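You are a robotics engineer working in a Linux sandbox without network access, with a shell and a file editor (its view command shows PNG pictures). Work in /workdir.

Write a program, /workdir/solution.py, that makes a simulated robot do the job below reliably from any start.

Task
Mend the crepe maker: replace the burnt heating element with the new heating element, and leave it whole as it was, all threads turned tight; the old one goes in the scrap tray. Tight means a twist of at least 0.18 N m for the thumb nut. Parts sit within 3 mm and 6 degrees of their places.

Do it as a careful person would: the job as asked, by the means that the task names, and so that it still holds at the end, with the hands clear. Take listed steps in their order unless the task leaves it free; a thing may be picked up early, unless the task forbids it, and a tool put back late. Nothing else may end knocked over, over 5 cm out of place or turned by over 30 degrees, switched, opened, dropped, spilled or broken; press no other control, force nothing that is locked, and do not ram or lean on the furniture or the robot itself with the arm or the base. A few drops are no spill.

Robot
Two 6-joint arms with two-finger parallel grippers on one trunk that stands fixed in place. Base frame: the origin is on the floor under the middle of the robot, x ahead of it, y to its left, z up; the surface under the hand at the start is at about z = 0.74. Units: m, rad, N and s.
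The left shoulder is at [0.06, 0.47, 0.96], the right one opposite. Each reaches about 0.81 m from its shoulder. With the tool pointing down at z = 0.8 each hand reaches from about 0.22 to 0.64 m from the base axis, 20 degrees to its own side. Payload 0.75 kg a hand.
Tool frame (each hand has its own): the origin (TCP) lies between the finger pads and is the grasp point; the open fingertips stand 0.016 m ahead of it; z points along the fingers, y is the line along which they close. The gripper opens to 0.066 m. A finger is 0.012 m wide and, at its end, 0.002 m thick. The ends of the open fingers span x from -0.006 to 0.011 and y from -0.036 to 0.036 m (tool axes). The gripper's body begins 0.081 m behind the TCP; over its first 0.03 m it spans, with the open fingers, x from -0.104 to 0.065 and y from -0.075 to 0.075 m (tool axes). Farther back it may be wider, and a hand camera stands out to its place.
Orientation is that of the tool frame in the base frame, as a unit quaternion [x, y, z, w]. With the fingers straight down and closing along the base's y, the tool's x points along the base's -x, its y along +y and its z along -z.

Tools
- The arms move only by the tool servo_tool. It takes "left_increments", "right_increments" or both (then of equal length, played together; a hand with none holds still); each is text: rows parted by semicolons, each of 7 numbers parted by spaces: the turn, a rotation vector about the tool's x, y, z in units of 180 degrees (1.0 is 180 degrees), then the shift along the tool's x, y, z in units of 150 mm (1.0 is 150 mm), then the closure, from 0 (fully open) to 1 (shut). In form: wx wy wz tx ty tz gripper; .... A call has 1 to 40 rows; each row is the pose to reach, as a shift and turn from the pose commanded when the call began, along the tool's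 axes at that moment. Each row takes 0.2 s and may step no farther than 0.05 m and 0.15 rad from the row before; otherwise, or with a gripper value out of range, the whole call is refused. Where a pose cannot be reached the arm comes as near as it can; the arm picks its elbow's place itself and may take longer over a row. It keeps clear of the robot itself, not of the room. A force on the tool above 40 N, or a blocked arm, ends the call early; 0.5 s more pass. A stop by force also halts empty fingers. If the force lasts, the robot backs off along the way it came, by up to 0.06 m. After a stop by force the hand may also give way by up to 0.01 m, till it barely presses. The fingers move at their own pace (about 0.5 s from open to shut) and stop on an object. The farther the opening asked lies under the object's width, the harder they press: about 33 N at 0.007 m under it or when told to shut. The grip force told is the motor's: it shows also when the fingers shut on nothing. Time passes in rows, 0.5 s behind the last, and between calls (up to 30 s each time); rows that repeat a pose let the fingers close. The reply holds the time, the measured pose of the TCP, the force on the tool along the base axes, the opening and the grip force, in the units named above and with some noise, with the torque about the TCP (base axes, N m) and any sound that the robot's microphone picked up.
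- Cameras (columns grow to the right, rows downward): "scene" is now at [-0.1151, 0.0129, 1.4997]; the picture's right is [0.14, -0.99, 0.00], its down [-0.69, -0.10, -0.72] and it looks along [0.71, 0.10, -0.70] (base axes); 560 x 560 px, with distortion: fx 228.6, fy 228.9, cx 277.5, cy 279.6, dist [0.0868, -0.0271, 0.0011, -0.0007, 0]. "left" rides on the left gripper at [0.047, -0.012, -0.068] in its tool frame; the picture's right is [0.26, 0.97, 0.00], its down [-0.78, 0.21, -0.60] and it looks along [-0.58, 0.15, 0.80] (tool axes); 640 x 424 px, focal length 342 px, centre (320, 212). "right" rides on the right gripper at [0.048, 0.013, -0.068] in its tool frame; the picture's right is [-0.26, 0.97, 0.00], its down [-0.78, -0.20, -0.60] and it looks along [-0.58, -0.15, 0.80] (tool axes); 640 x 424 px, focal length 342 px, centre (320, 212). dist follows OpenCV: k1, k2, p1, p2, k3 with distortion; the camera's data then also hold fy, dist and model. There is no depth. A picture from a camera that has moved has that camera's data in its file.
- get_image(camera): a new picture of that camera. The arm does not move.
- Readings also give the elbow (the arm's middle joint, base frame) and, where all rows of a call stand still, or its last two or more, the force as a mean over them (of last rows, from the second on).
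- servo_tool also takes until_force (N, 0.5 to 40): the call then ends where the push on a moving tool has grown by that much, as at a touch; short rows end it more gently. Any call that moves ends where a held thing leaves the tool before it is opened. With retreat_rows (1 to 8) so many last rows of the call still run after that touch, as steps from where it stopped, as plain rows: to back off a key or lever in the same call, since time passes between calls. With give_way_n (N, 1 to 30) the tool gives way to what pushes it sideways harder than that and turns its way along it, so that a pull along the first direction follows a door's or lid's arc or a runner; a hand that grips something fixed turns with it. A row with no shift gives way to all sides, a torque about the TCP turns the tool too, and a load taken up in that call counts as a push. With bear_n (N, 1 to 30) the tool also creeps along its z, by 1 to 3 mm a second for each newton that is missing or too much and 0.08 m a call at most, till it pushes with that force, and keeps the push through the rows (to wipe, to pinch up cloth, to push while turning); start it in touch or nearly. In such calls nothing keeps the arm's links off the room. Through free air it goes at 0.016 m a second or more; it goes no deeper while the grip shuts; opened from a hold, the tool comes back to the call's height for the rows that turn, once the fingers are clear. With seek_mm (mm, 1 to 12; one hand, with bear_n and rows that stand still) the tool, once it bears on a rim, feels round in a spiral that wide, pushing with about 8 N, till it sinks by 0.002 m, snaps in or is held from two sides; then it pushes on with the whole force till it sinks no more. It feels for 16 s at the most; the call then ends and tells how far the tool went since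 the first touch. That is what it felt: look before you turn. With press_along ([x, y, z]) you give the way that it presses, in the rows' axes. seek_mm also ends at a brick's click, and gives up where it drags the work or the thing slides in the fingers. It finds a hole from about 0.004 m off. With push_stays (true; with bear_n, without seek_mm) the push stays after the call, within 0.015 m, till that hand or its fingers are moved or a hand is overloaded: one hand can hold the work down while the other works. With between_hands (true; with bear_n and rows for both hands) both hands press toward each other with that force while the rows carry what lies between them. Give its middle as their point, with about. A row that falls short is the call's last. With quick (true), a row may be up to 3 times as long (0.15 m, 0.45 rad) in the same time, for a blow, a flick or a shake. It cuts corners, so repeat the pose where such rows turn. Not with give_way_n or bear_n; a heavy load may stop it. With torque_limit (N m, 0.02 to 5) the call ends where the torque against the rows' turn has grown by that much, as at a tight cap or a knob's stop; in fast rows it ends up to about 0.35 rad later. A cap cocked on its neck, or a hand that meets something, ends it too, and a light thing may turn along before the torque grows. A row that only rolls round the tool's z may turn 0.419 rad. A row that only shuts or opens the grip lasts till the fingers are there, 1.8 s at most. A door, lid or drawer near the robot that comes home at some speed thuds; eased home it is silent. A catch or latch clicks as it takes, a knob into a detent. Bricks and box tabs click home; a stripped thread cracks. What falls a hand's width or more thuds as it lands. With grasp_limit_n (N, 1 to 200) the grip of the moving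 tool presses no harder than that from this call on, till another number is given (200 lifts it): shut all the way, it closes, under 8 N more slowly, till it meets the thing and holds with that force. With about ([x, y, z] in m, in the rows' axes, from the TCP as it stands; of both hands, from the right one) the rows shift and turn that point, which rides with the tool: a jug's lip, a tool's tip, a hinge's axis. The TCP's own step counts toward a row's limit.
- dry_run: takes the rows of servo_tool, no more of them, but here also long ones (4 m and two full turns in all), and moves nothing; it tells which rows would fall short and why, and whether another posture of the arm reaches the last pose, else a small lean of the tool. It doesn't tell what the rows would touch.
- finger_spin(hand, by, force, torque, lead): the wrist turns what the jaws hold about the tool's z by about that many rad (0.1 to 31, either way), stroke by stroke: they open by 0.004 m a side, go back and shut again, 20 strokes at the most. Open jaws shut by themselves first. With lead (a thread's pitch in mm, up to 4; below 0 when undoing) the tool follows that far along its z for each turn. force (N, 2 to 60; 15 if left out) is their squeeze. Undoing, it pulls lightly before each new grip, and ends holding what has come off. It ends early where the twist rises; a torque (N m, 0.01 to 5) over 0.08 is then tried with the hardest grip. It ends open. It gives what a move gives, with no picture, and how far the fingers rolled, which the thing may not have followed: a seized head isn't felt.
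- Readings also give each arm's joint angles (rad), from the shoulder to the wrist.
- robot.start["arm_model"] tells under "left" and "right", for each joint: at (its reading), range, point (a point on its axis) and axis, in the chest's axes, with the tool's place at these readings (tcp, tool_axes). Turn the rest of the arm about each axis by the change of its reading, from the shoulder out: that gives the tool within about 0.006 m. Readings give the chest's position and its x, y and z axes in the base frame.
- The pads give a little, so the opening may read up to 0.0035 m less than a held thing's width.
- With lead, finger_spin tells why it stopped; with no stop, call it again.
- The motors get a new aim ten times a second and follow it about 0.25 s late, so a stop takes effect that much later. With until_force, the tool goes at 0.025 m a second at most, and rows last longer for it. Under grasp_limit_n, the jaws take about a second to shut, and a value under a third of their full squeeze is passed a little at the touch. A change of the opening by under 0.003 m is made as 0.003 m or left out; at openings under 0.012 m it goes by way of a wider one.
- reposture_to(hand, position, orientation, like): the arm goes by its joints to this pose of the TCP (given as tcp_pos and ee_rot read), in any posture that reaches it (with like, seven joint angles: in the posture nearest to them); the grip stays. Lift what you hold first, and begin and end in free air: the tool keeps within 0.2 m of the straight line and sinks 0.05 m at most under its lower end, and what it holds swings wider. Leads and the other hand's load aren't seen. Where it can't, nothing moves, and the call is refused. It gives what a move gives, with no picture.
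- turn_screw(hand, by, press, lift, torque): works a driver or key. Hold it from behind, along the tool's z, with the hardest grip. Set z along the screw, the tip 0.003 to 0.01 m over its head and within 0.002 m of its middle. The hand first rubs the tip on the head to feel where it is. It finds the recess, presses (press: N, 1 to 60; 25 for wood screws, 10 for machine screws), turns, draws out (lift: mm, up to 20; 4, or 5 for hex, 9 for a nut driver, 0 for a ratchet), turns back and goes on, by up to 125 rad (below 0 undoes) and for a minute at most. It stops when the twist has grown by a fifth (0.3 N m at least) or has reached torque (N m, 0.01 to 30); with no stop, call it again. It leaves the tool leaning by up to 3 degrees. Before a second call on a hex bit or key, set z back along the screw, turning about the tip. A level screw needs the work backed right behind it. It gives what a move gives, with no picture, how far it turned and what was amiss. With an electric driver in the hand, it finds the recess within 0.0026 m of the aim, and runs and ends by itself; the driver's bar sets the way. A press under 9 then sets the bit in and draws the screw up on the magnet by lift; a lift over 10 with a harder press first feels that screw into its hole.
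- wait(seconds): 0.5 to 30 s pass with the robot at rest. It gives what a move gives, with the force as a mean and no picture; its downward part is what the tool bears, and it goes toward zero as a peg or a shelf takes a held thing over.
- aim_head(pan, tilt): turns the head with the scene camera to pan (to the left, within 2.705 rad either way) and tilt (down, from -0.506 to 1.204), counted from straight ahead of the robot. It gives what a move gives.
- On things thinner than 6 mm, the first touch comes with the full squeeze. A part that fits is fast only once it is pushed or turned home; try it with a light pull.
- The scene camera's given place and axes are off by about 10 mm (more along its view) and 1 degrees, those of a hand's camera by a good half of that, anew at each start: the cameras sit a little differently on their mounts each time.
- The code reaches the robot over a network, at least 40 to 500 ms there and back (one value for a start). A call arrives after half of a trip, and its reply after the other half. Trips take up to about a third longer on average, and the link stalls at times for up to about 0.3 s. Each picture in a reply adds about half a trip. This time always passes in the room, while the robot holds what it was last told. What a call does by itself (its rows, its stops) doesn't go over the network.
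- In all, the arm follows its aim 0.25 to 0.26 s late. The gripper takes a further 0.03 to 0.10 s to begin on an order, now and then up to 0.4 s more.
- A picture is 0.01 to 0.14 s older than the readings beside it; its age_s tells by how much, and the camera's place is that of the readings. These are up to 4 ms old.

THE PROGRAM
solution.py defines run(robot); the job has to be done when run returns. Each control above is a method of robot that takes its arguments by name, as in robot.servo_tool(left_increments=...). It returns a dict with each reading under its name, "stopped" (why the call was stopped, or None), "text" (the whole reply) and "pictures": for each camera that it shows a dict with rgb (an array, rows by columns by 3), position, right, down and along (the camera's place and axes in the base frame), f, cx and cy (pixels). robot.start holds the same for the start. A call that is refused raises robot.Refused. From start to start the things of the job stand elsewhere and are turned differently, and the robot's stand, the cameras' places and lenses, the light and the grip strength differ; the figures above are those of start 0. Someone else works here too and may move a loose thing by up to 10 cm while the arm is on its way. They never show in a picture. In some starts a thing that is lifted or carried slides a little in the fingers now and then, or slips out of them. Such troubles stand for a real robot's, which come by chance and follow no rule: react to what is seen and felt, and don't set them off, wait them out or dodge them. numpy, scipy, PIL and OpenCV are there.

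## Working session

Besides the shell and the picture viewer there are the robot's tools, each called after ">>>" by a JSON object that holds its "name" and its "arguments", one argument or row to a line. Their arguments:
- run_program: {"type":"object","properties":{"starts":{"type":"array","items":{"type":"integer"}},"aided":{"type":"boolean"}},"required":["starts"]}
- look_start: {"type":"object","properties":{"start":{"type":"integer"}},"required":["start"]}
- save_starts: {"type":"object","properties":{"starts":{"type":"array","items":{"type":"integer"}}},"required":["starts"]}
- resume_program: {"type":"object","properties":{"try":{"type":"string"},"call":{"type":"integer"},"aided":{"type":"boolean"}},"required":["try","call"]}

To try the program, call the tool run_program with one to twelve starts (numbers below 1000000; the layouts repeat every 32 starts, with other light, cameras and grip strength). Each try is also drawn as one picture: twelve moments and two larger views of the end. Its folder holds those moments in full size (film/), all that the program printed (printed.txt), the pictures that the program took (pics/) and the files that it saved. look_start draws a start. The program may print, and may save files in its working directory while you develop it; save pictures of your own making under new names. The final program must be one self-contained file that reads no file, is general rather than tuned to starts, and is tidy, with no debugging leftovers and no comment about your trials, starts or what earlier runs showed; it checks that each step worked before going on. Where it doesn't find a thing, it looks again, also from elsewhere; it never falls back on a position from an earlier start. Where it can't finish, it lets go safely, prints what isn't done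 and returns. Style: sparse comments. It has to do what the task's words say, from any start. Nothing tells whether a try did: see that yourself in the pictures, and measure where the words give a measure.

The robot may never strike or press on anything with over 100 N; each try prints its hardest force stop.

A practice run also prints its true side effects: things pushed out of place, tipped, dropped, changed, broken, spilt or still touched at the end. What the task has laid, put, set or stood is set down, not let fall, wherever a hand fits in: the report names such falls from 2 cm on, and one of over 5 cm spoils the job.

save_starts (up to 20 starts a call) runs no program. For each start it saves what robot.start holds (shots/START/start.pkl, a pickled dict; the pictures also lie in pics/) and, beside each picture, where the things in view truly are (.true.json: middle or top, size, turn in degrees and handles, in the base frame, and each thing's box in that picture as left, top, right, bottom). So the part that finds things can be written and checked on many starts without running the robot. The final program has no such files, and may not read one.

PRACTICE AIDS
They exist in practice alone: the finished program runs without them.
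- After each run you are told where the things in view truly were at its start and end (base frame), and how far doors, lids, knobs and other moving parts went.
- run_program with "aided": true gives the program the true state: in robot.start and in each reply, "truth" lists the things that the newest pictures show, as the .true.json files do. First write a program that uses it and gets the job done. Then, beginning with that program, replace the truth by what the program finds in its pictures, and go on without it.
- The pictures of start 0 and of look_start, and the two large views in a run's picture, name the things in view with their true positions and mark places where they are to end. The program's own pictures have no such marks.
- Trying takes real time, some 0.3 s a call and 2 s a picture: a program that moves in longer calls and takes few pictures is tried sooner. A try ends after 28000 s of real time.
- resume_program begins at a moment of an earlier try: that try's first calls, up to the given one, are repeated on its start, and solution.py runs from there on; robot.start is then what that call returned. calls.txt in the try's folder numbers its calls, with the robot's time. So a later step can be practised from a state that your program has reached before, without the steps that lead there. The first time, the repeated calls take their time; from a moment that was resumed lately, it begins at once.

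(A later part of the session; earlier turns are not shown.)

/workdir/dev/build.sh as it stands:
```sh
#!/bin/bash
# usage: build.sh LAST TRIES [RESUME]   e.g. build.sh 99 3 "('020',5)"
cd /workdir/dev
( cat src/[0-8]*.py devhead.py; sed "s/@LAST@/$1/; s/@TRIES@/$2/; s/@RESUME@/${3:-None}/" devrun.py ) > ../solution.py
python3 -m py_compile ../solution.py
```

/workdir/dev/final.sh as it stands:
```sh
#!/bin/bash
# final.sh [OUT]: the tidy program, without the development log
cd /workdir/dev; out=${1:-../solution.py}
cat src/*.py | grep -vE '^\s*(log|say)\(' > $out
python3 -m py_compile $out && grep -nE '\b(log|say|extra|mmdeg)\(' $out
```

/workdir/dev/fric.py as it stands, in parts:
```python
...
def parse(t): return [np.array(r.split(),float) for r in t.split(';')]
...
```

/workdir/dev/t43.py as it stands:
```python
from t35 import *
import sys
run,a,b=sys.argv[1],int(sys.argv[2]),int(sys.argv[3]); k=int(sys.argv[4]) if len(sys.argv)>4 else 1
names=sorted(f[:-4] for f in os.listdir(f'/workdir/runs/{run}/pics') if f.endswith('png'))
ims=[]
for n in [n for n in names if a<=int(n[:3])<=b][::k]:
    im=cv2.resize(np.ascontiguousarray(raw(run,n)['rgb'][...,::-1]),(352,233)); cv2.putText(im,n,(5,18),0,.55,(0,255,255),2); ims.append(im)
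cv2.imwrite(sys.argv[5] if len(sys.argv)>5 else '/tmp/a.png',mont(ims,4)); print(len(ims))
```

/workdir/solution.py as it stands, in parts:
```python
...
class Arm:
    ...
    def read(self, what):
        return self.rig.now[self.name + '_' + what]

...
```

```bash
cd /workdir/dev; ./build.sh 99 6; TAG=222 STATE=/workdir/runs/020_start222/state_1.pkl python3 sim.py 30 2>&1 | tail -2; rm -rf src_v11; cp -r src src_v11; ./final.sh >/dev/null; cp ../solution.py final_v11.py; diff final_v10.py final_v11.py; python3 -c "import ast;ast.parse(open('/workdir/solution.py').read())"
```

```text
end 413 683.9999999999998 8
30 left out: [] 684 s [413] [153] 0 drops cpu 8 gap 42 call 389
1888,1889c1888,1892
<         fit = find(pic, part.shape, self.seat(part), TRACKED * (1, 1, 1, 3, 3, 3), [(HOUSING, self.rig.anchor)])
<         P = inv(self.seat(part)) @ pic.pose @ fit.T
---
>         seat, M, back = self.seat(part), self.rig.anchor, inv(pic.pose)
>         fit = refine(pic, part.shape, back @ seat, 0.3 * TRACKED, [(HOUSING, back @ M)])
>         if fit.share < 0.97:
>             fit = find(pic, part.shape, seat, TRACKED * (1, 1, 1, 3, 3, 3), [(HOUSING, M)])
>         P = inv(seat) @ pic.pose @ fit.T
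```

>>> {"name": "run_program", "arguments": {
  "starts": [321,322,327,329,332,333,336,342,345,347,349,350],
  "aided": false
}}

```text
start 321: the program ran to its end; ended at 1085 s after 594 calls; force stops 0; side effects: none; picture: runs/030_start321/film.png
truly, at the start (base frame, m): crepe maker housing middle [0.485, 0.096, 0.801], turned -74.0 degrees; heating element middle [0.423, -0.226, 0.752], turned -4.0 degrees; crepe plate middle [0.485, 0.096, 0.834], turned -74.0 degrees; thumb nut middle [0.449, 0.221, 0.858], turned -74.0 degrees; thumb nut middle [0.521, -0.029, 0.858], turned -74.0 degrees; maker scrap top [0.65, -0.32, 0.744], turned -90.0 degrees; scrap tray middle [0.65, -0.32, 0.751], turned -90.0 degrees
truly, at the end (base frame, m): crepe maker housing middle [0.507, 0.121, 0.801], turned -68.0 degrees; crepe plate middle [0.507, 0.121, 0.834], turned -68.0 degrees; thumb nut middle [0.459, 0.242, 0.858], turned 125.0 degrees; thumb nut middle [0.554, 0.0, 0.858], turned -124.0 degrees; burnt heating element middle [0.659, -0.313, 0.756], turned -120.0 degrees; maker scrap top [0.65, -0.32, 0.744], turned -90.0 degrees
Done.

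start 322: the program ran to its end; ended at 1047 s after 545 calls; force stops 0; side effects: none; picture: runs/030_start322/film.png
truly, at the start (base frame, m): crepe maker housing middle [0.465, 0.277, 0.801], turned -125.0 degrees; heating element middle [0.345, -0.207, 0.752], turned 129.0 degrees; crepe plate middle [0.465, 0.277, 0.834], turned -125.0 degrees; thumb nut middle [0.54, 0.383, 0.858], turned -125.0 degrees; thumb nut middle [0.391, 0.17, 0.858], turned -125.0 degrees; maker scrap top [0.6, -0.17, 0.744], turned -90.0 degrees; scrap tray middle [0.6, -0.17, 0.751], turned -90.0 degrees
truly, at the end (base frame, m): crepe maker housing middle [0.46, 0.279, 0.801], turned -126.0 degrees; crepe plate middle [0.46, 0.279, 0.834], turned -125.0 degrees; thumb nut middle [0.536, 0.384, 0.858], turned 57.0 degrees; thumb nut middle [0.384, 0.173, 0.858], turned 137.0 degrees; burnt heating element middle [0.606, -0.169, 0.756], turned -105.0 degrees; maker scrap top [0.6, -0.17, 0.744], turned -90.0 degrees; strawberry crepe roll middle [0.365, -0.965, 0.75], turned 0.0 degrees
Done.

start 327: the program ran to its end; ended at 1307 s after 702 calls; force stops 0; side effects: none; picture: runs/030_start327/film.png
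truly, at the start (base frame, m): crepe maker housing middle [0.566, 0.249, 0.801], turned -53.0 degrees; heating element middle [0.472, -0.197, 0.752], turned 164.0 degrees; crepe plate middle [0.566, 0.249, 0.834], turned -53.0 degrees; thumb nut middle [0.489, 0.353, 0.858], turned -53.0 degrees; thumb nut middle [0.644, 0.145, 0.858], turned -53.0 degrees; maker scrap top [0.7, -0.32, 0.744], turned -90.0 degrees
truly, at the end (base frame, m): crepe maker housing middle [0.568, 0.256, 0.801], turned -52.0 degrees; crepe plate middle [0.568, 0.256, 0.834], turned -52.0 degrees; thumb nut middle [0.489, 0.359, 0.858], turned 123.0 degrees; thumb nut middle [0.648, 0.153, 0.858], turned -132.0 degrees; burnt heating element middle [0.703, -0.317, 0.756], turned -135.0 degrees; maker scrap top [0.7, -0.32, 0.744], turned -90.0 degrees
screw the right thumb nut tight: the right thumb nut is not on its stud
Done.

start 329: the program ran to its end; ended at 1411 s after 598 calls; force stops 0; side effects: none; picture: runs/030_start329/film.png
truly, at the start (base frame, m): crepe maker housing middle [0.495, 0.075, 0.801], turned -101.0 degrees; heating element middle [0.363, -0.225, 0.752], turned 68.0 degrees; crepe plate middle [0.495, 0.075, 0.834], turned -101.0 degrees; thumb nut middle [0.519, 0.202, 0.858], turned -101.0 degrees; thumb nut middle [0.47, -0.053, 0.858], turned -101.0 degrees; maker scrap top [0.6, -0.32, 0.744], turned -90.0 degrees
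truly, at the end (base frame, m): crepe maker housing middle [0.504, 0.077, 0.801], turned -104.0 degrees; crepe plate middle [0.504, 0.077, 0.834], turned -104.0 degrees; thumb nut middle [0.536, 0.203, 0.858], turned 86.0 degrees; thumb nut middle [0.472, -0.049, 0.858], turned -152.0 degrees; burnt heating element middle [0.601, -0.316, 0.756], turned -134.0 degrees; maker scrap top [0.6, -0.32, 0.744], turned -90.0 degrees
screw the inner thumb nut tight: the inner thumb nut is not where it was
Done.

start 332: the program ran to its end; ended at 1130 s after 570 calls; force stops 0; side effects: none; picture: runs/030_start332/film.png
truly, at the start (base frame, m): crepe maker housing middle [0.438, 0.115, 0.801], turned -99.0 degrees; heating element middle [0.343, -0.243, 0.752], turned 121.0 degrees; crepe plate middle [0.438, 0.115, 0.834], turned -99.0 degrees; thumb nut middle [0.459, 0.243, 0.858], turned -99.0 degrees; thumb nut middle [0.417, -0.013, 0.858], turned -99.0 degrees; maker scrap top [0.6, -0.37, 0.744], turned -90.0 degrees
truly, at the end (base frame, m): crepe maker housing middle [0.442, 0.135, 0.801], turned -102.0 degrees; crepe plate middle [0.442, 0.133, 0.834], turned -101.0 degrees; thumb nut middle [0.469, 0.262, 0.858], turned -146.0 degrees; thumb nut middle [0.416, 0.007, 0.858], turned -180.0 degrees; burnt heating element middle [0.6, -0.366, 0.756], turned 165.0 degrees; maker scrap top [0.6, -0.37, 0.744], turned -90.0 degrees
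plug the new element in: the new element is not where it was
Done.

start 333: the program ran to its end; ended at 1453 s after 659 calls; force stops 0; side effects: none; picture: runs/030_start333/film.png
truly, at the start (base frame, m): crepe maker housing middle [0.427, 0.055, 0.801], turned -71.0 degrees; heating element middle [0.367, -0.446, 0.752], turned 107.0 degrees; crepe plate middle [0.427, 0.055, 0.834], turned -71.0 degrees; thumb nut middle [0.385, 0.178, 0.858], turned -71.0 degrees; thumb nut middle [0.47, -0.068, 0.858], turned -71.0 degrees; maker scrap top [0.6, -0.37, 0.744], turned -90.0 degrees; scrap tray middle [0.6, -0.37, 0.751], turned -90.0 degrees; leaflet middle [0.712, 0.087, 0.873], turned -92.0 degrees
truly, at the end (base frame, m): crepe maker housing middle [0.342, 0.177, 0.801], turned -88.0 degrees; heating element middle [0.336, 0.176, 0.818], turned -89.0 degrees; crepe plate middle [0.376, 0.174, 0.839], turned -104.0 degrees; thumb nut middle [0.338, 0.444, 0.749], turned -45.0 degrees; thumb nut middle [0.355, 0.561, 0.749], turned -145.0 degrees; burnt heating element middle [0.551, 0.352, 0.752], turned 134.0 degrees; maker scrap top [0.6, -0.37, 0.744], turned -90.0 degrees
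put the plate back: the plate has slipped out of the fingers
screw the left thumb nut tight: the left thumb nut is not where it was
screw the left thumb nut tight: the left thumb nut has slipped out of the fingers
screw the left thumb nut tight: the maker is not where it was expected
the left thumb nut has slipped out of the fingers
screw the left thumb nut tight: the maker cannot be found
screw the left thumb nut tight: the maker cannot be found
screw the left thumb nut tight: the maker cannot be found
Not done: screw the left thumb nut tight; screw the right thumb nut tight; lay the burnt element in the scrap tray; slide the maker back

start 336: the program ran to its end; ended at 1306 s after 631 calls; force stops 0; side effects: none; picture: runs/030_start336/film.png
truly, at the start (base frame, m): crepe maker housing middle [0.496, 0.118, 0.801], turned -105.0 degrees; heating element middle [0.423, -0.258, 0.752], turned 68.0 degrees; crepe plate middle [0.496, 0.118, 0.834], turned -105.0 degrees; thumb nut middle [0.53, 0.244, 0.858], turned -105.0 degrees; thumb nut middle [0.462, -0.007, 0.858], turned -105.0 degrees; maker scrap top [0.65, -0.37, 0.744], turned -90.0 degrees
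truly, at the end (base frame, m): crepe maker housing middle [0.493, 0.117, 0.801], turned -107.0 degrees; crepe plate middle [0.494, 0.115, 0.834], turned -107.0 degrees; thumb nut middle [0.531, 0.241, 0.858], turned 64.0 degrees; thumb nut middle [0.456, -0.008, 0.858], turned -134.0 degrees; burnt heating element middle [0.657, -0.367, 0.756], turned -135.0 degrees; maker scrap top [0.65, -0.37, 0.744], turned -90.0 degrees
Done.

start 342: the program ran to its end; ended at 1259 s after 658 calls; force stops 0; side effects: none; picture: runs/030_start342/film.png
truly, at the start (base frame, m): crepe maker housing middle [0.473, 0.13, 0.801], turned -87.0 degrees; heating element middle [0.332, -0.141, 0.752], turned 169.0 degrees; crepe plate middle [0.473, 0.13, 0.834], turned -87.0 degrees; thumb nut middle [0.467, 0.26, 0.858], turned -87.0 degrees; thumb nut middle [0.48, 0.0, 0.858], turned -87.0 degrees; maker scrap top [0.55, -0.22, 0.744], turned -90.0 degrees; scrap tray middle [0.55, -0.22, 0.751], turned -90.0 degrees; leaflet middle [0.717, 0.142, 0.873], turned -89.0 degrees
truly, at the end (base frame, m): crepe maker housing middle [0.458, 0.131, 0.801], turned -87.0 degrees; crepe plate middle [0.459, 0.132, 0.834], turned -86.0 degrees; thumb nut middle [0.451, 0.261, 0.858], turned 53.0 degrees; thumb nut middle [0.466, 0.001, 0.858], turned 156.0 degrees; burnt heating element middle [0.552, -0.216, 0.756], turned -165.0 degrees; maker scrap top [0.55, -0.22, 0.744], turned -90.0 degrees; strawberry crepe roll middle [0.315, -1.015, 0.75], turned 0.0 degrees
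Done.

start 345: the program ran to its end; ended at 1105 s after 602 calls; force stops 0; side effects: none; picture: runs/030_start345/film.png
truly, at the start (base frame, m): crepe maker housing middle [0.453, 0.203, 0.801], turned -119.0 degrees; heating element middle [0.362, -0.319, 0.752], turned 52.0 degrees; crepe plate middle [0.453, 0.203, 0.834], turned -119.0 degrees; thumb nut middle [0.515, 0.317, 0.858], turned -119.0 degrees; thumb nut middle [0.391, 0.089, 0.858], turned -119.0 degrees; maker scrap top [0.6, -0.27, 0.744], turned -90.0 degrees; scrap tray middle [0.6, -0.27, 0.751], turned -90.0 degrees
truly, at the end (base frame, m): crepe maker housing middle [0.445, 0.209, 0.801], turned -118.0 degrees; crepe plate middle [0.446, 0.21, 0.834], turned -118.0 degrees; thumb nut middle [0.507, 0.324, 0.858], turned 63.0 degrees; thumb nut middle [0.384, 0.095, 0.858], turned 4.0 degrees; burnt heating element middle [0.605, -0.261, 0.756], turned -134.0 degrees; maker scrap top [0.6, -0.27, 0.744], turned -90.0 degrees
put the clamp bar back: the clamp bar is not where it was
Done.

start 347: the program ran to its end; ended at 1130 s after 595 calls; force stops 0; side effects: none; picture: runs/030_start347/film.png
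truly, at the start (base frame, m): crepe maker housing middle [0.455, 0.15, 0.801], turned -74.0 degrees; heating element middle [0.358, -0.363, 0.752], turned -123.0 degrees; crepe plate middle [0.455, 0.15, 0.834], turned -74.0 degrees; thumb nut middle [0.419, 0.275, 0.858], turned -74.0 degrees; thumb nut middle [0.491, 0.025, 0.858], turned -74.0 degrees; maker scrap top [0.6, -0.27, 0.744], turned -90.0 degrees; scrap tray middle [0.6, -0.27, 0.751], turned -90.0 degrees; leaflet middle [0.749, 0.116, 0.873], turned -85.0 degrees
truly, at the end (base frame, m): crepe maker housing middle [0.452, 0.171, 0.801], turned -71.0 degrees; crepe plate middle [0.452, 0.169, 0.834], turned -71.0 degrees; thumb nut middle [0.41, 0.294, 0.858], turned 144.0 degrees; thumb nut middle [0.495, 0.048, 0.858], turned -117.0 degrees; burnt heating element middle [0.603, -0.264, 0.756], turned -134.0 degrees; maker scrap top [0.6, -0.27, 0.744], turned -90.0 degrees
lay the new element ready: the new element has slipped out of the fingers
Done.

start 349: the program ran to its end; ended at 1014 s after 567 calls; force stops 0; side effects: none; picture: runs/030_start349/film.png
truly, at the start (base frame, m): crepe maker housing middle [0.46, 0.209, 0.801], turned -127.0 degrees; heating element middle [0.366, -0.131, 0.752], turned -151.0 degrees; crepe plate middle [0.46, 0.209, 0.834], turned -127.0 degrees; thumb nut middle [0.538, 0.313, 0.858], turned -127.0 degrees; thumb nut middle [0.382, 0.105, 0.858], turned -127.0 degrees; maker scrap top [0.6, -0.22, 0.744], turned -90.0 degrees; scrap tray middle [0.6, -0.22, 0.751], turned -90.0 degrees
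truly, at the end (base frame, m): crepe maker housing middle [0.452, 0.213, 0.801], turned -129.0 degrees; crepe plate middle [0.451, 0.212, 0.834], turned -129.0 degrees; thumb nut middle [0.533, 0.314, 0.858], turned 49.0 degrees; thumb nut middle [0.37, 0.111, 0.858], turned 115.0 degrees; burnt heating element middle [0.601, -0.213, 0.756], turned -119.0 degrees; maker scrap top [0.6, -0.22, 0.744], turned -90.0 degrees; strawberry crepe roll middle [0.365, -1.015, 0.75], turned 0.0 degrees
Done.

start 350: the program ran to its end; ended at 1054 s after 539 calls; force stops 0; side effects: none; picture: runs/030_start350/film.png
truly, at the start (base frame, m): crepe maker housing middle [0.437, 0.224, 0.801], turned -111.0 degrees; heating element middle [0.373, -0.128, 0.752], turned -82.0 degrees; crepe plate middle [0.437, 0.224, 0.834], turned -111.0 degrees; thumb nut middle [0.485, 0.345, 0.858], turned -111.0 degrees; thumb nut middle [0.39, 0.103, 0.858], turned -111.0 degrees; maker scrap top [0.6, -0.22, 0.744], turned -90.0 degrees; scrap tray middle [0.6, -0.22, 0.751], turned -90.0 degrees; leaflet middle [0.751, 0.211, 0.873], turned -87.0 degrees
truly, at the end (base frame, m): crepe maker housing middle [0.435, 0.225, 0.801], turned -111.0 degrees; heating element middle [0.43, 0.227, 0.818], turned -111.0 degrees; crepe plate middle [0.435, 0.224, 0.834], turned -111.0 degrees; thumb nut middle [0.483, 0.346, 0.858], turned 104.0 degrees; thumb nut middle [0.388, 0.104, 0.858], turned 167.0 degrees; burnt heating element middle [0.601, -0.216, 0.756], turned -119.0 degrees; maker scrap top [0.6, -0.22, 0.744], turned -90.0 degrees; strawberry crepe roll middle [0.365, -1.015, 0.75], turned 0.0 degrees
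Done.
```

```bash
cd /workdir/dev; ls /workdir/runs/030_start333/pics | grep png | awk -F_ '$1>400' | sed 's/.png//' | tr '\n' ' '; python3 t43.py 030_start333 420 520 1 /tmp/b.png; python3 t43.py 030_start333 521 660 2 /tmp/c.png
```

```text
402_left 404_left 407_left 409_left 413_left 420_left 423_right 426_right 430_left 432_left 463_right 465_right 468_right 470_right 476_left 478_left 486_left 487_right 489_left 490_right 492_left 493_right 495_left 496_right 498_left 499_right 501_left 502_right 504_left 505_right 507_left 508_right 511_left 512_right 514_left 515_right 521_left 522_right 525_left 529_left 531_left 533_left 535_left 539_left 545_left 547_left 549_left 551_left 553_left 555_left 557_left 559_left 561_left 566_left 568_left 573_left 575_left 577_left 581_left 583_left 589_left 591_left 593_left 598_left 600_left 604_scene 606_left 608_left 610_left 613_scene 615_left 617_left 619_left 622_scene 624_left 626_left 628_left 631_scene 633_left 635_left 637_left 640_scene 642_left 644_left 646_left 649_scene 651_left 653_left 655_left 658_scene 660_left 662_left 664_left 667_scene 669_left 671_left 673_left 676_scene 678_left 680_left 682_left 685_scene 687_left 689_left 691_left 694_scene 696_left 698_left 700_left 703_scene 705_left 707_left 709_left 31
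28
```

View /workdir/runs/030_start333/film.png

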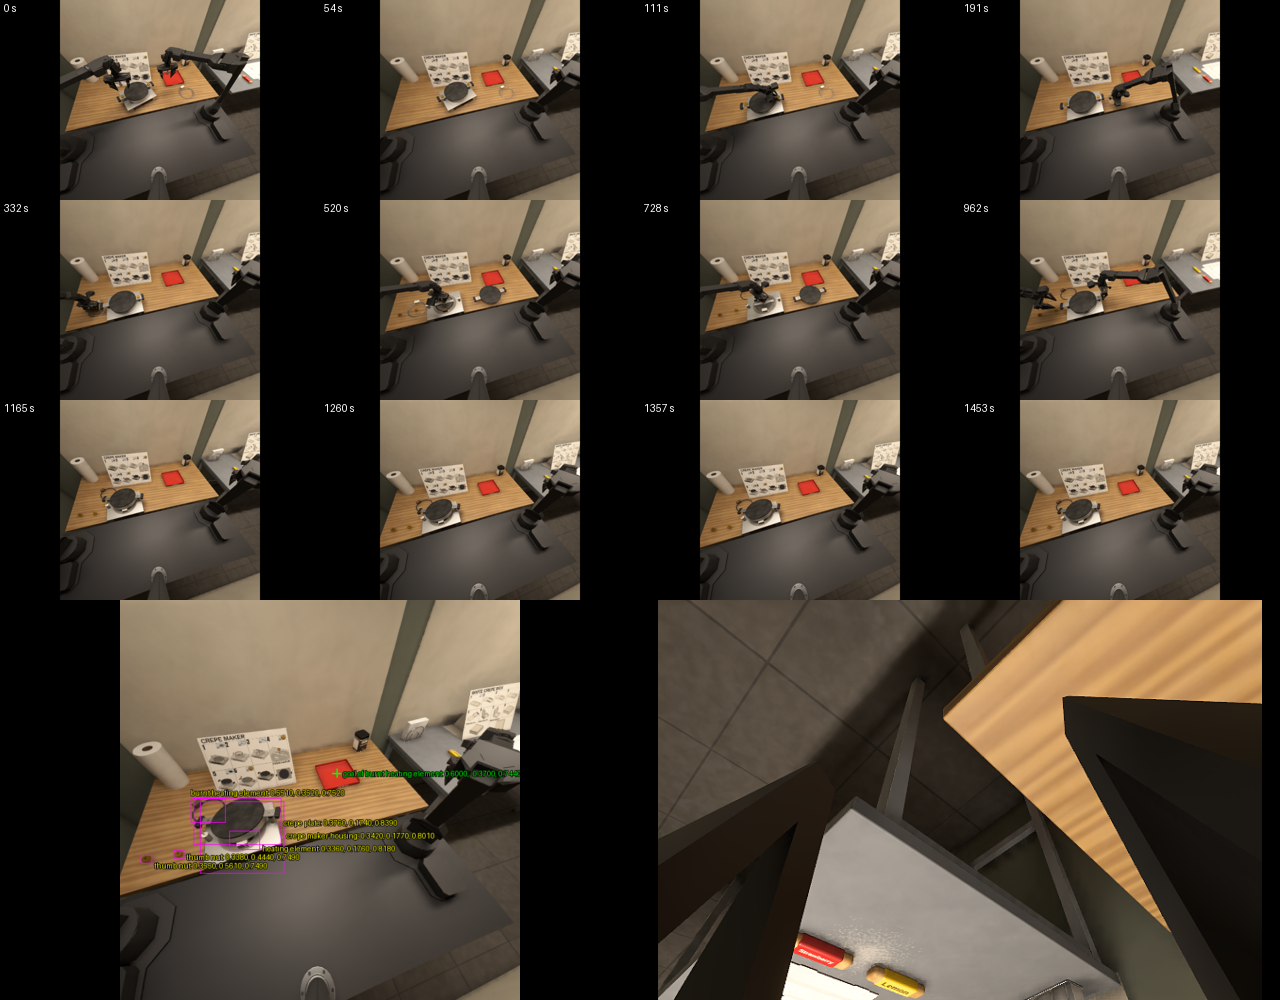

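View /tmp/b.png

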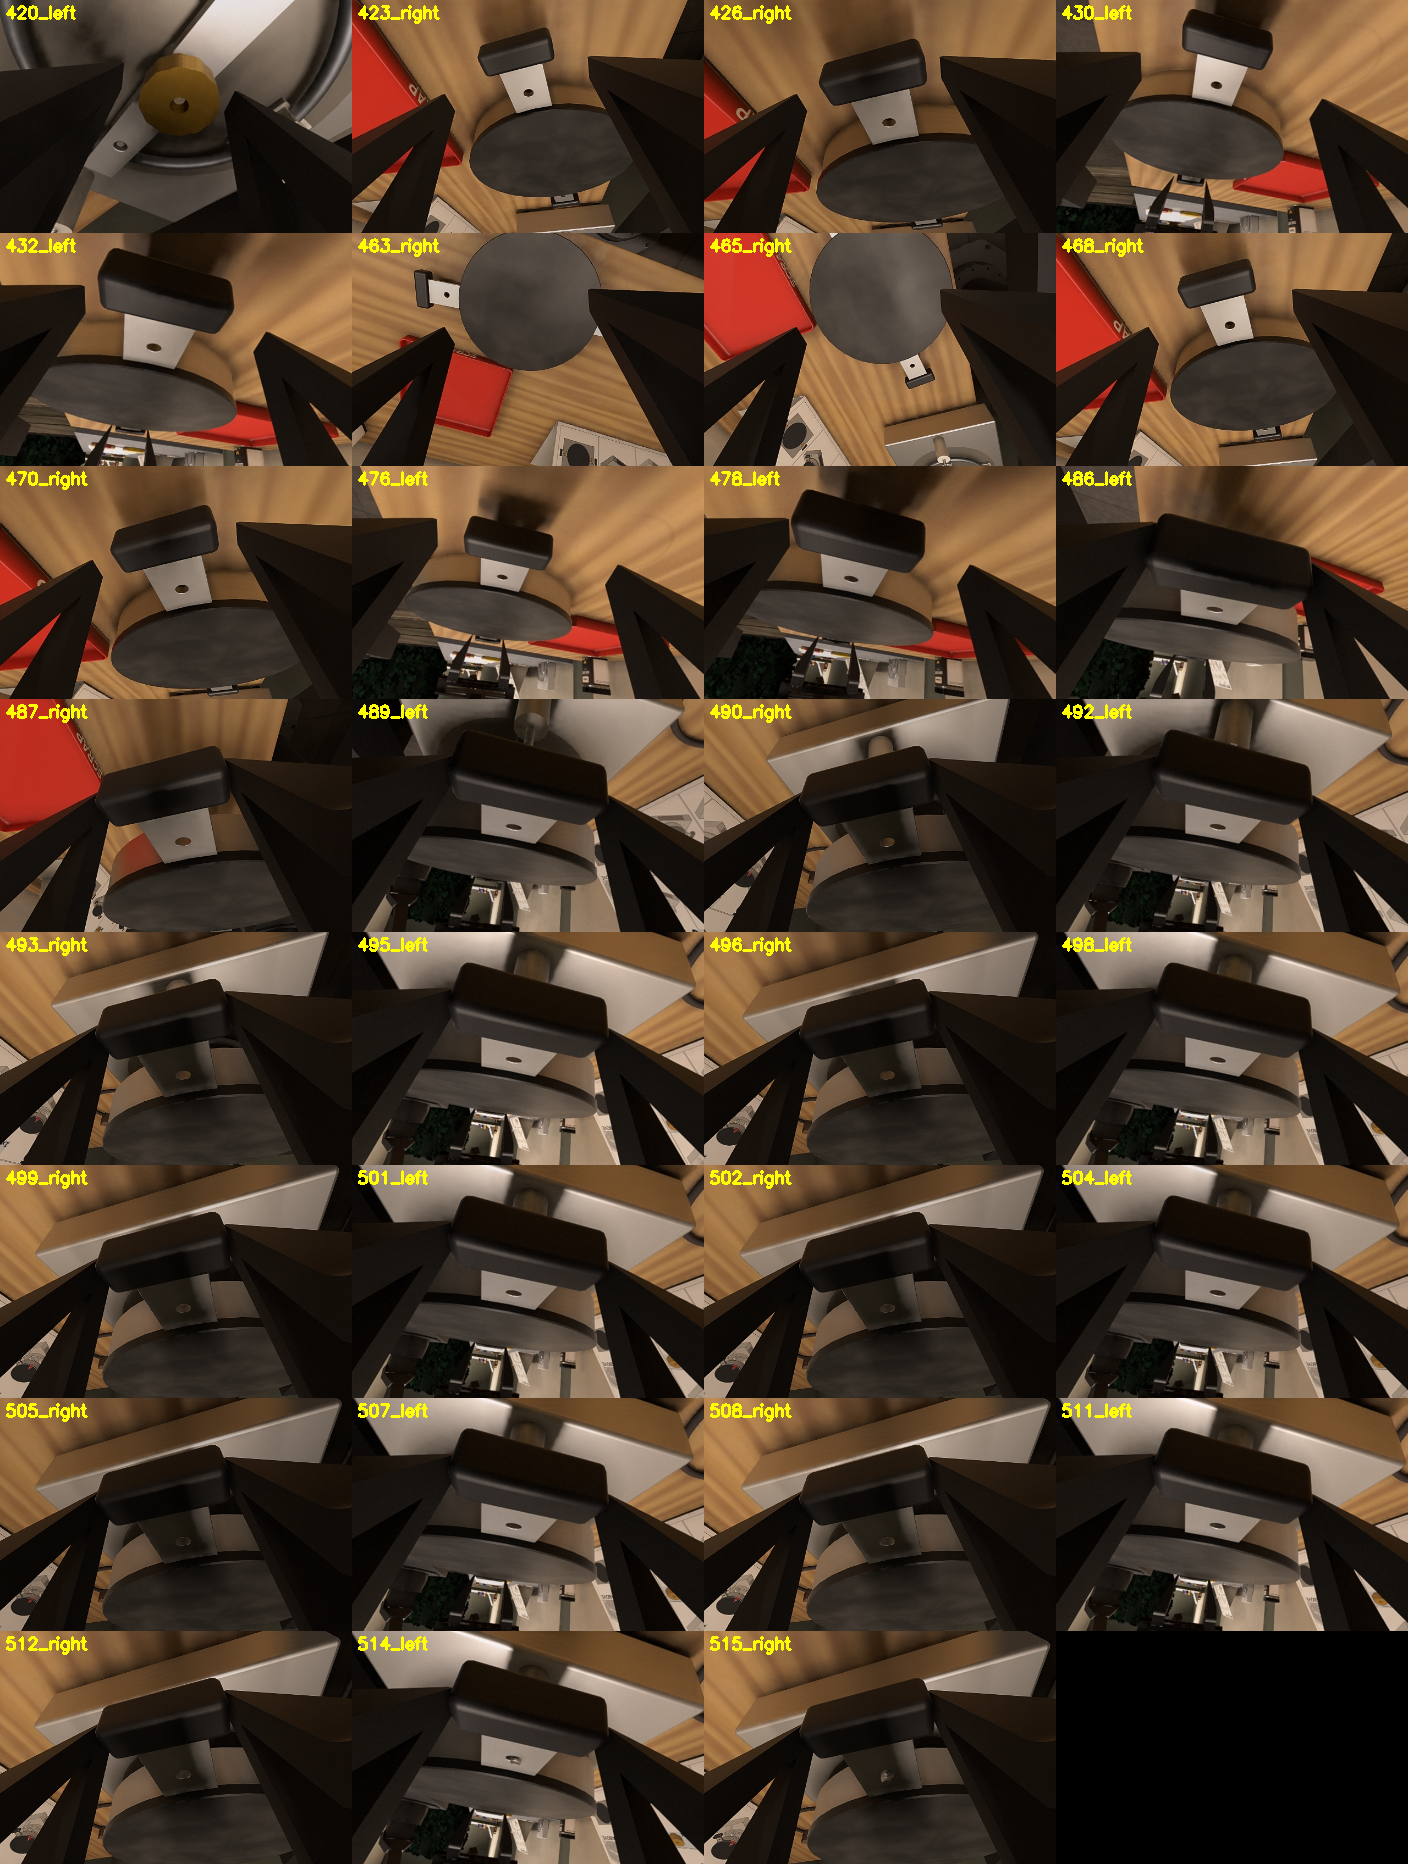

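View /tmp/c.png

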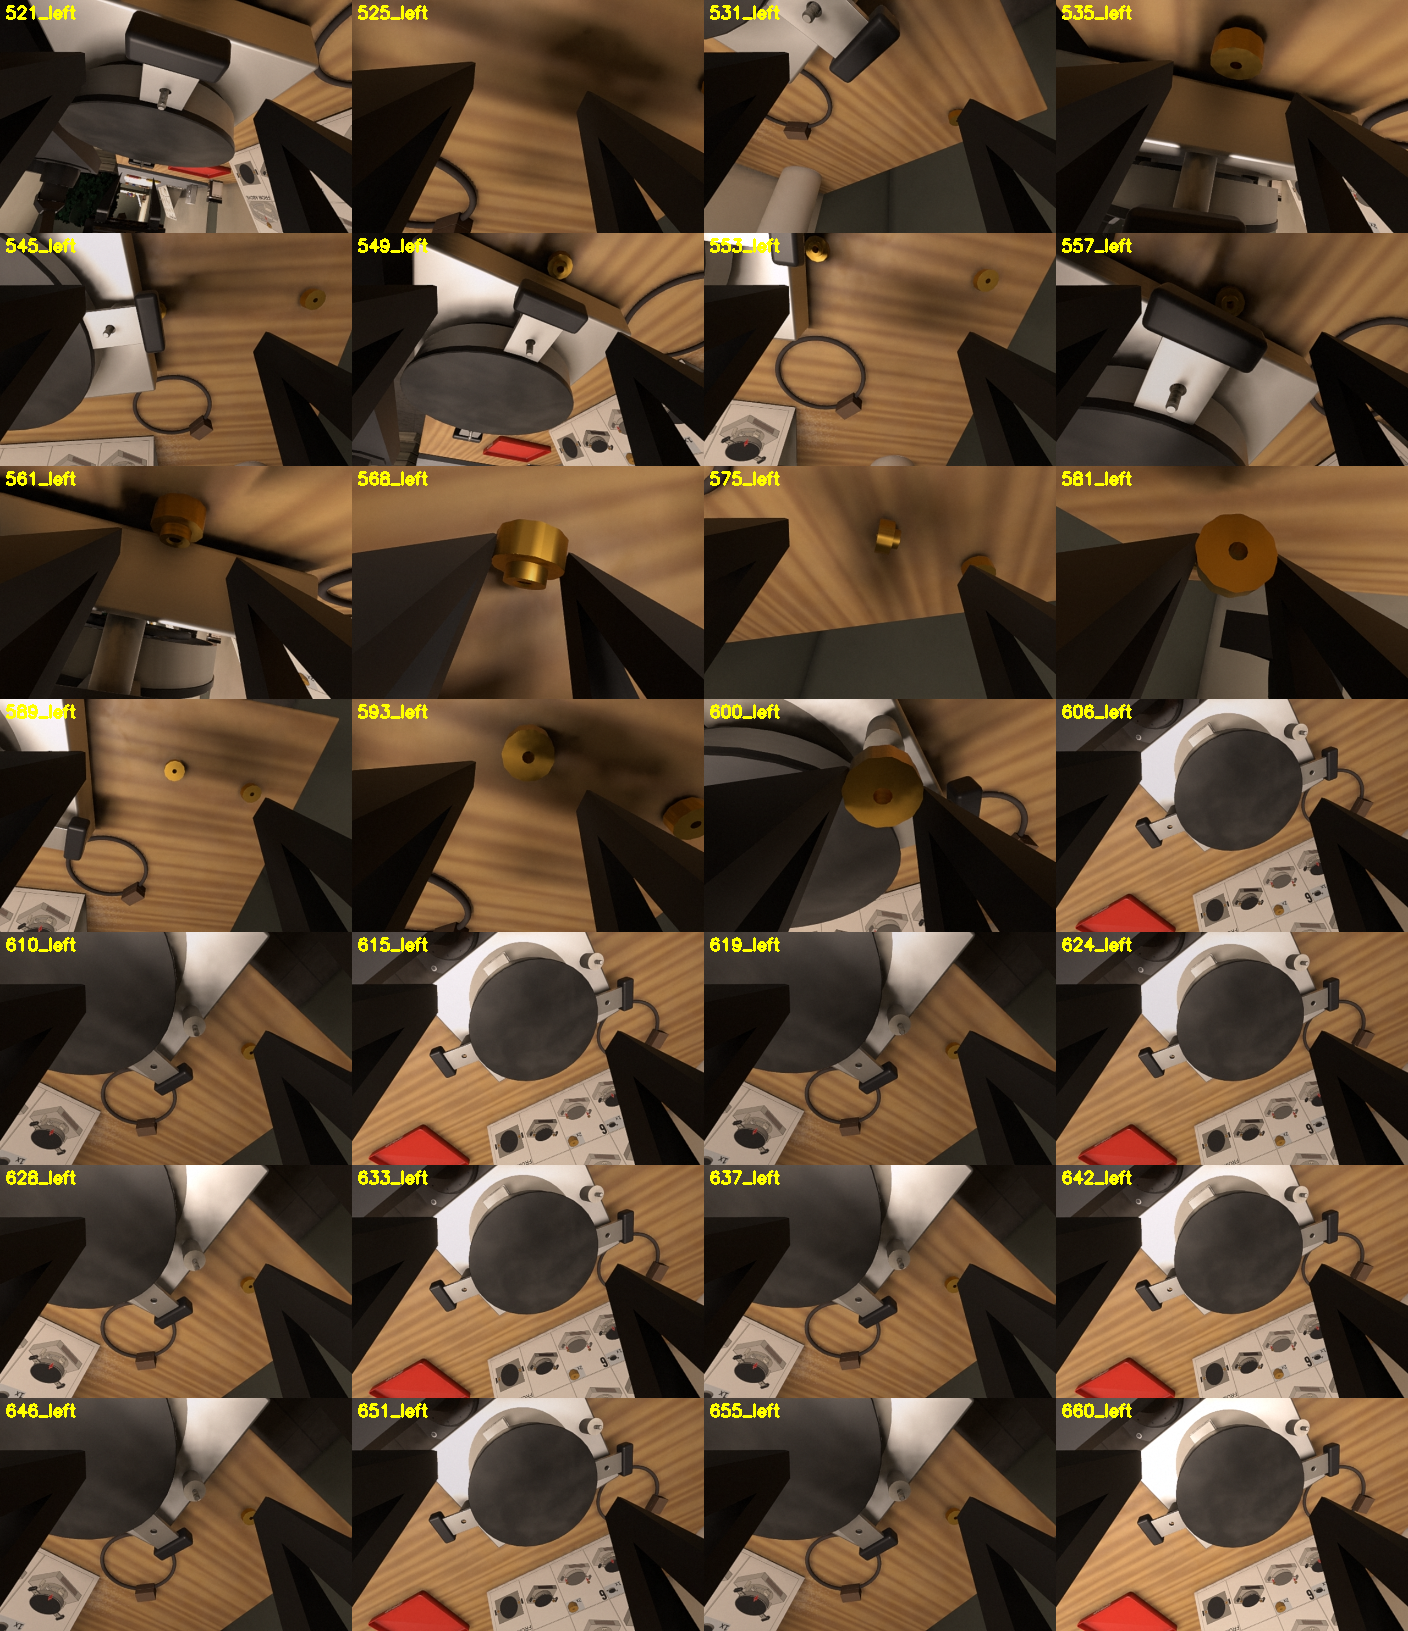

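```bash
cd /workdir/dev; python3 t43.py 030_start333 533 591 1 /tmp/b.png; cat devrun.py build.sh; cat buildd.sh; sed -n '478,482p' ../runs/030_start333/calls.txt; awk '$3=="s" && $4=="get_image"{n++; print $1, $2}' ../runs/030_start333/calls.txt | sed -n '180,215p' | tr '\n' ';'; ls ../runs/030_start333/pics | grep png | grep -v ^000 | sed -n '180,215p' | tr '\n' ' '
```

```text
21


RESUME = @RESUME@
def run(robot):
    import traceback
    job = Job(robot); rig = job.rig
    steps = job.steps() + [("retire", job.retire)]; first, last = 0, @LAST@
    if RESUME:
        first = RESUME[1]; load_state(job, '/workdir/runs/%s_start%d/state_%d.pkl' % (RESUME[0], START, first))
    for k in range(first, min(last, len(steps))):
        name, step = steps[k]
        for attempt in range(@TRIES@):
            try:
                if attempt: job.recover()
                step(); break
            except (Trouble, robot.Refused) as t:
                say('!! %s: %s (call %d)' % (name, t, NCALL[0]))
            except Exception:
                say(traceback.format_exc()); return
        else:
            job.retire(); return
        dump_state(job, k + 1)
    print('end', NCALL[0], rig.now['clock'], int(time.time() - T0))
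#!/bin/bash
# usage: build.sh LAST TRIES [RESUME]   e.g. build.sh 99 3 "('020',5)"
cd /workdir/dev
( cat src/[0-8]*.py devhead.py; sed "s/@LAST@/$1/; s/@TRIES@/$2/; s/@RESUME@/${3:-None}/" devrun.py ) > ../solution.py
python3 -m py_compile ../solution.py
#!/bin/bash
# usage: buildd.sh CHANCE PLATE SEED [RESUME]
cd /workdir/dev
( cat src/[0-8]*.py devhead.py; sed "s/@CHANCE@/$1/; s/@PLATE@/$2/; s/@SEED@/$3/" devdrop.py; sed "s/@LAST@/${5:-99}/; s/@TRIES@/6/; s/@RESUME@/${4:-None}/" devrun.py ) > ../solution.py
python3 -m py_compile ../solution.py
478 982.1 s servo_tool
479 984.0 s servo_tool
480 984.3 s get_image
481 991.9 s servo_tool
482 992.2 s get_image
526 1107.5;530 1112.6;532 1119.6;537 1129.1;539 1137.0;541 1143.1;546 1149.8;548 1154.2;552 1164.8;554 1172.2;556 1176.5;558 1181.2;561 1188.6;563 1195.8;565 1200.2;567 1204.9;570 1212.2;572 1219.7;574 1224.1;576 1228.8;579 1236.5;581 1243.9;583 1248.4;585 1253.1;588 1260.2;590 1267.5;592 1272.1;594 1276.9;597 1284.2;599 1291.8;601 1296.3;603 1301.0;606 1308.4;608 1316.1;610 1320.6;612 1325.3;577_left.png 581_left.png 583_left.png 589_left.png 591_left.png 593_left.png 598_left.png 600_left.png 604_scene.png 606_left.png 608_left.png 610_left.png 613_scene.png 615_left.png 617_left.png 619_left.png 622_scene.png 624_left.png 626_left.png 628_left.png 631_scene.png 633_left.png 635_left.png 637_left.png 640_scene.png 642_left.png 644_left.png 646_left.png 649_scene.png 651_left.png 653_left.png 655_left.png 658_scene.png 660_left.png 662_left.png 664_left.png 
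```

View /tmp/b.png

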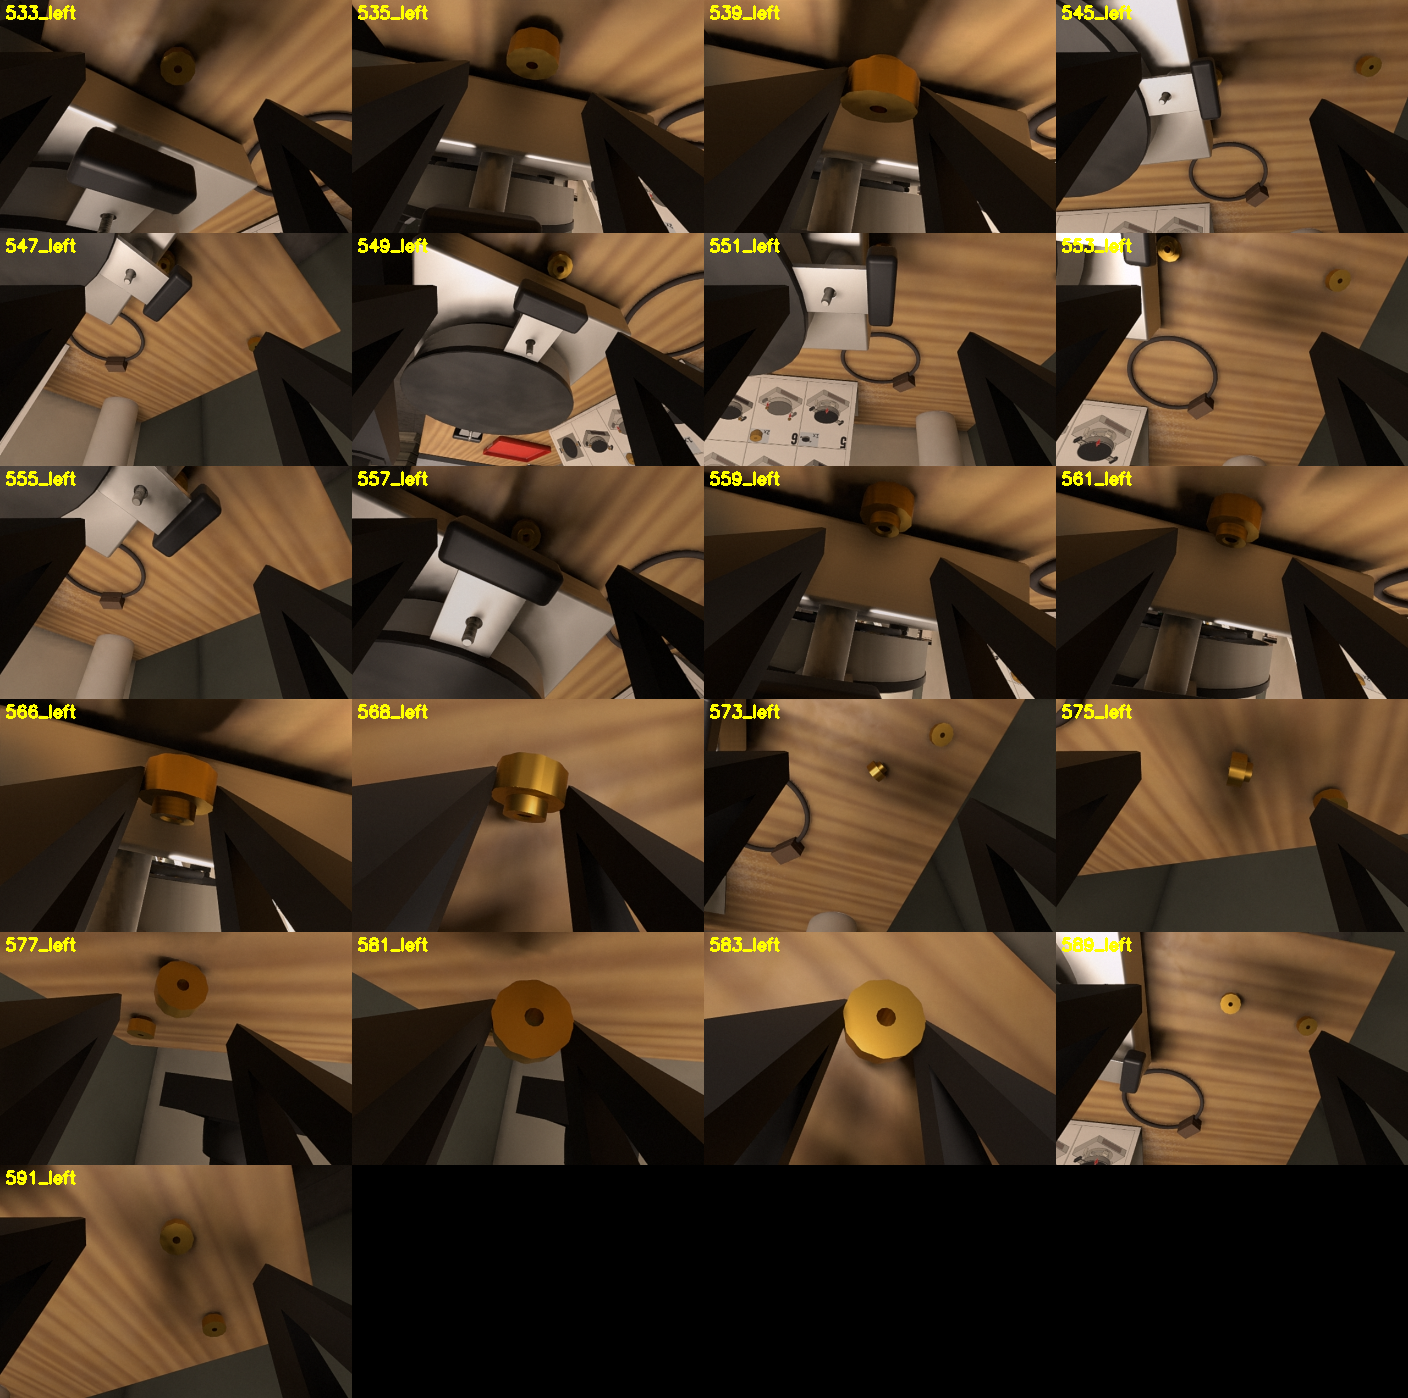

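```bash
cd /workdir; ls; ls dev | head -100; cmp solution.py dev/final_v11.py && echo same; wc -l solution.py; ls dev/src
```

```text
__pycache__
dev
pics
runs
shots
solution.py
start0
ba.py
base0.py
base1.py
build.sh
buildd.sh
buildf.sh
devdrop.py
devflip.py
devhead.py
devrun.py
e.py
ecommon.py
exp.sh
final.sh
final_v10.py
final_v11.py
fing.py
fric.py
inner.py
inner2.py
k.py
kerr.py
kerr2.py
kin.py
lay.py
lg.sh
lib.py
mk.pkl
mk.py
mont.py
rep.sh
sim.py
simall.sh
src
src_old
src_v10
src_v11
src_v2
src_v3
src_v4
src_v4_bak
src_v5
src_v6
src_v7
src_v8
src_v9
stiff.py
sub.py
t1.py
t10.py
t11.py
t12.py
t13.py
t14.py
t15.py
t16.py
t17.py
t18.py
t19.py
t2.py
t20.py
t21.py
t22.py
t23.py
t24.py
t25.py
t26.py
t27.py
t28.py
t29.py
t3.py
t30.py
t31.py
t32.py
t33.py
t34.py
t35.py
t36.py
t37.py
t38.py
t39.py
t4.py
t40.py
t41.py
t42.py
t43.py
t44.py
t45.py
t5.py
t6.py
t7.py
t8.py
t9.py
tab.py
tab2.py
tables.pkl
unused.py
vm.py
x1.py
xbody.py
same
2412 solution.py
00_head.py
10_kin.py
20_vision.py
30_shapes.py
40_arm.py
45_table.py
50_planner.py
55_looking.py
60_handling.py
65_nuts.py
70_job.py
90_run.py
```

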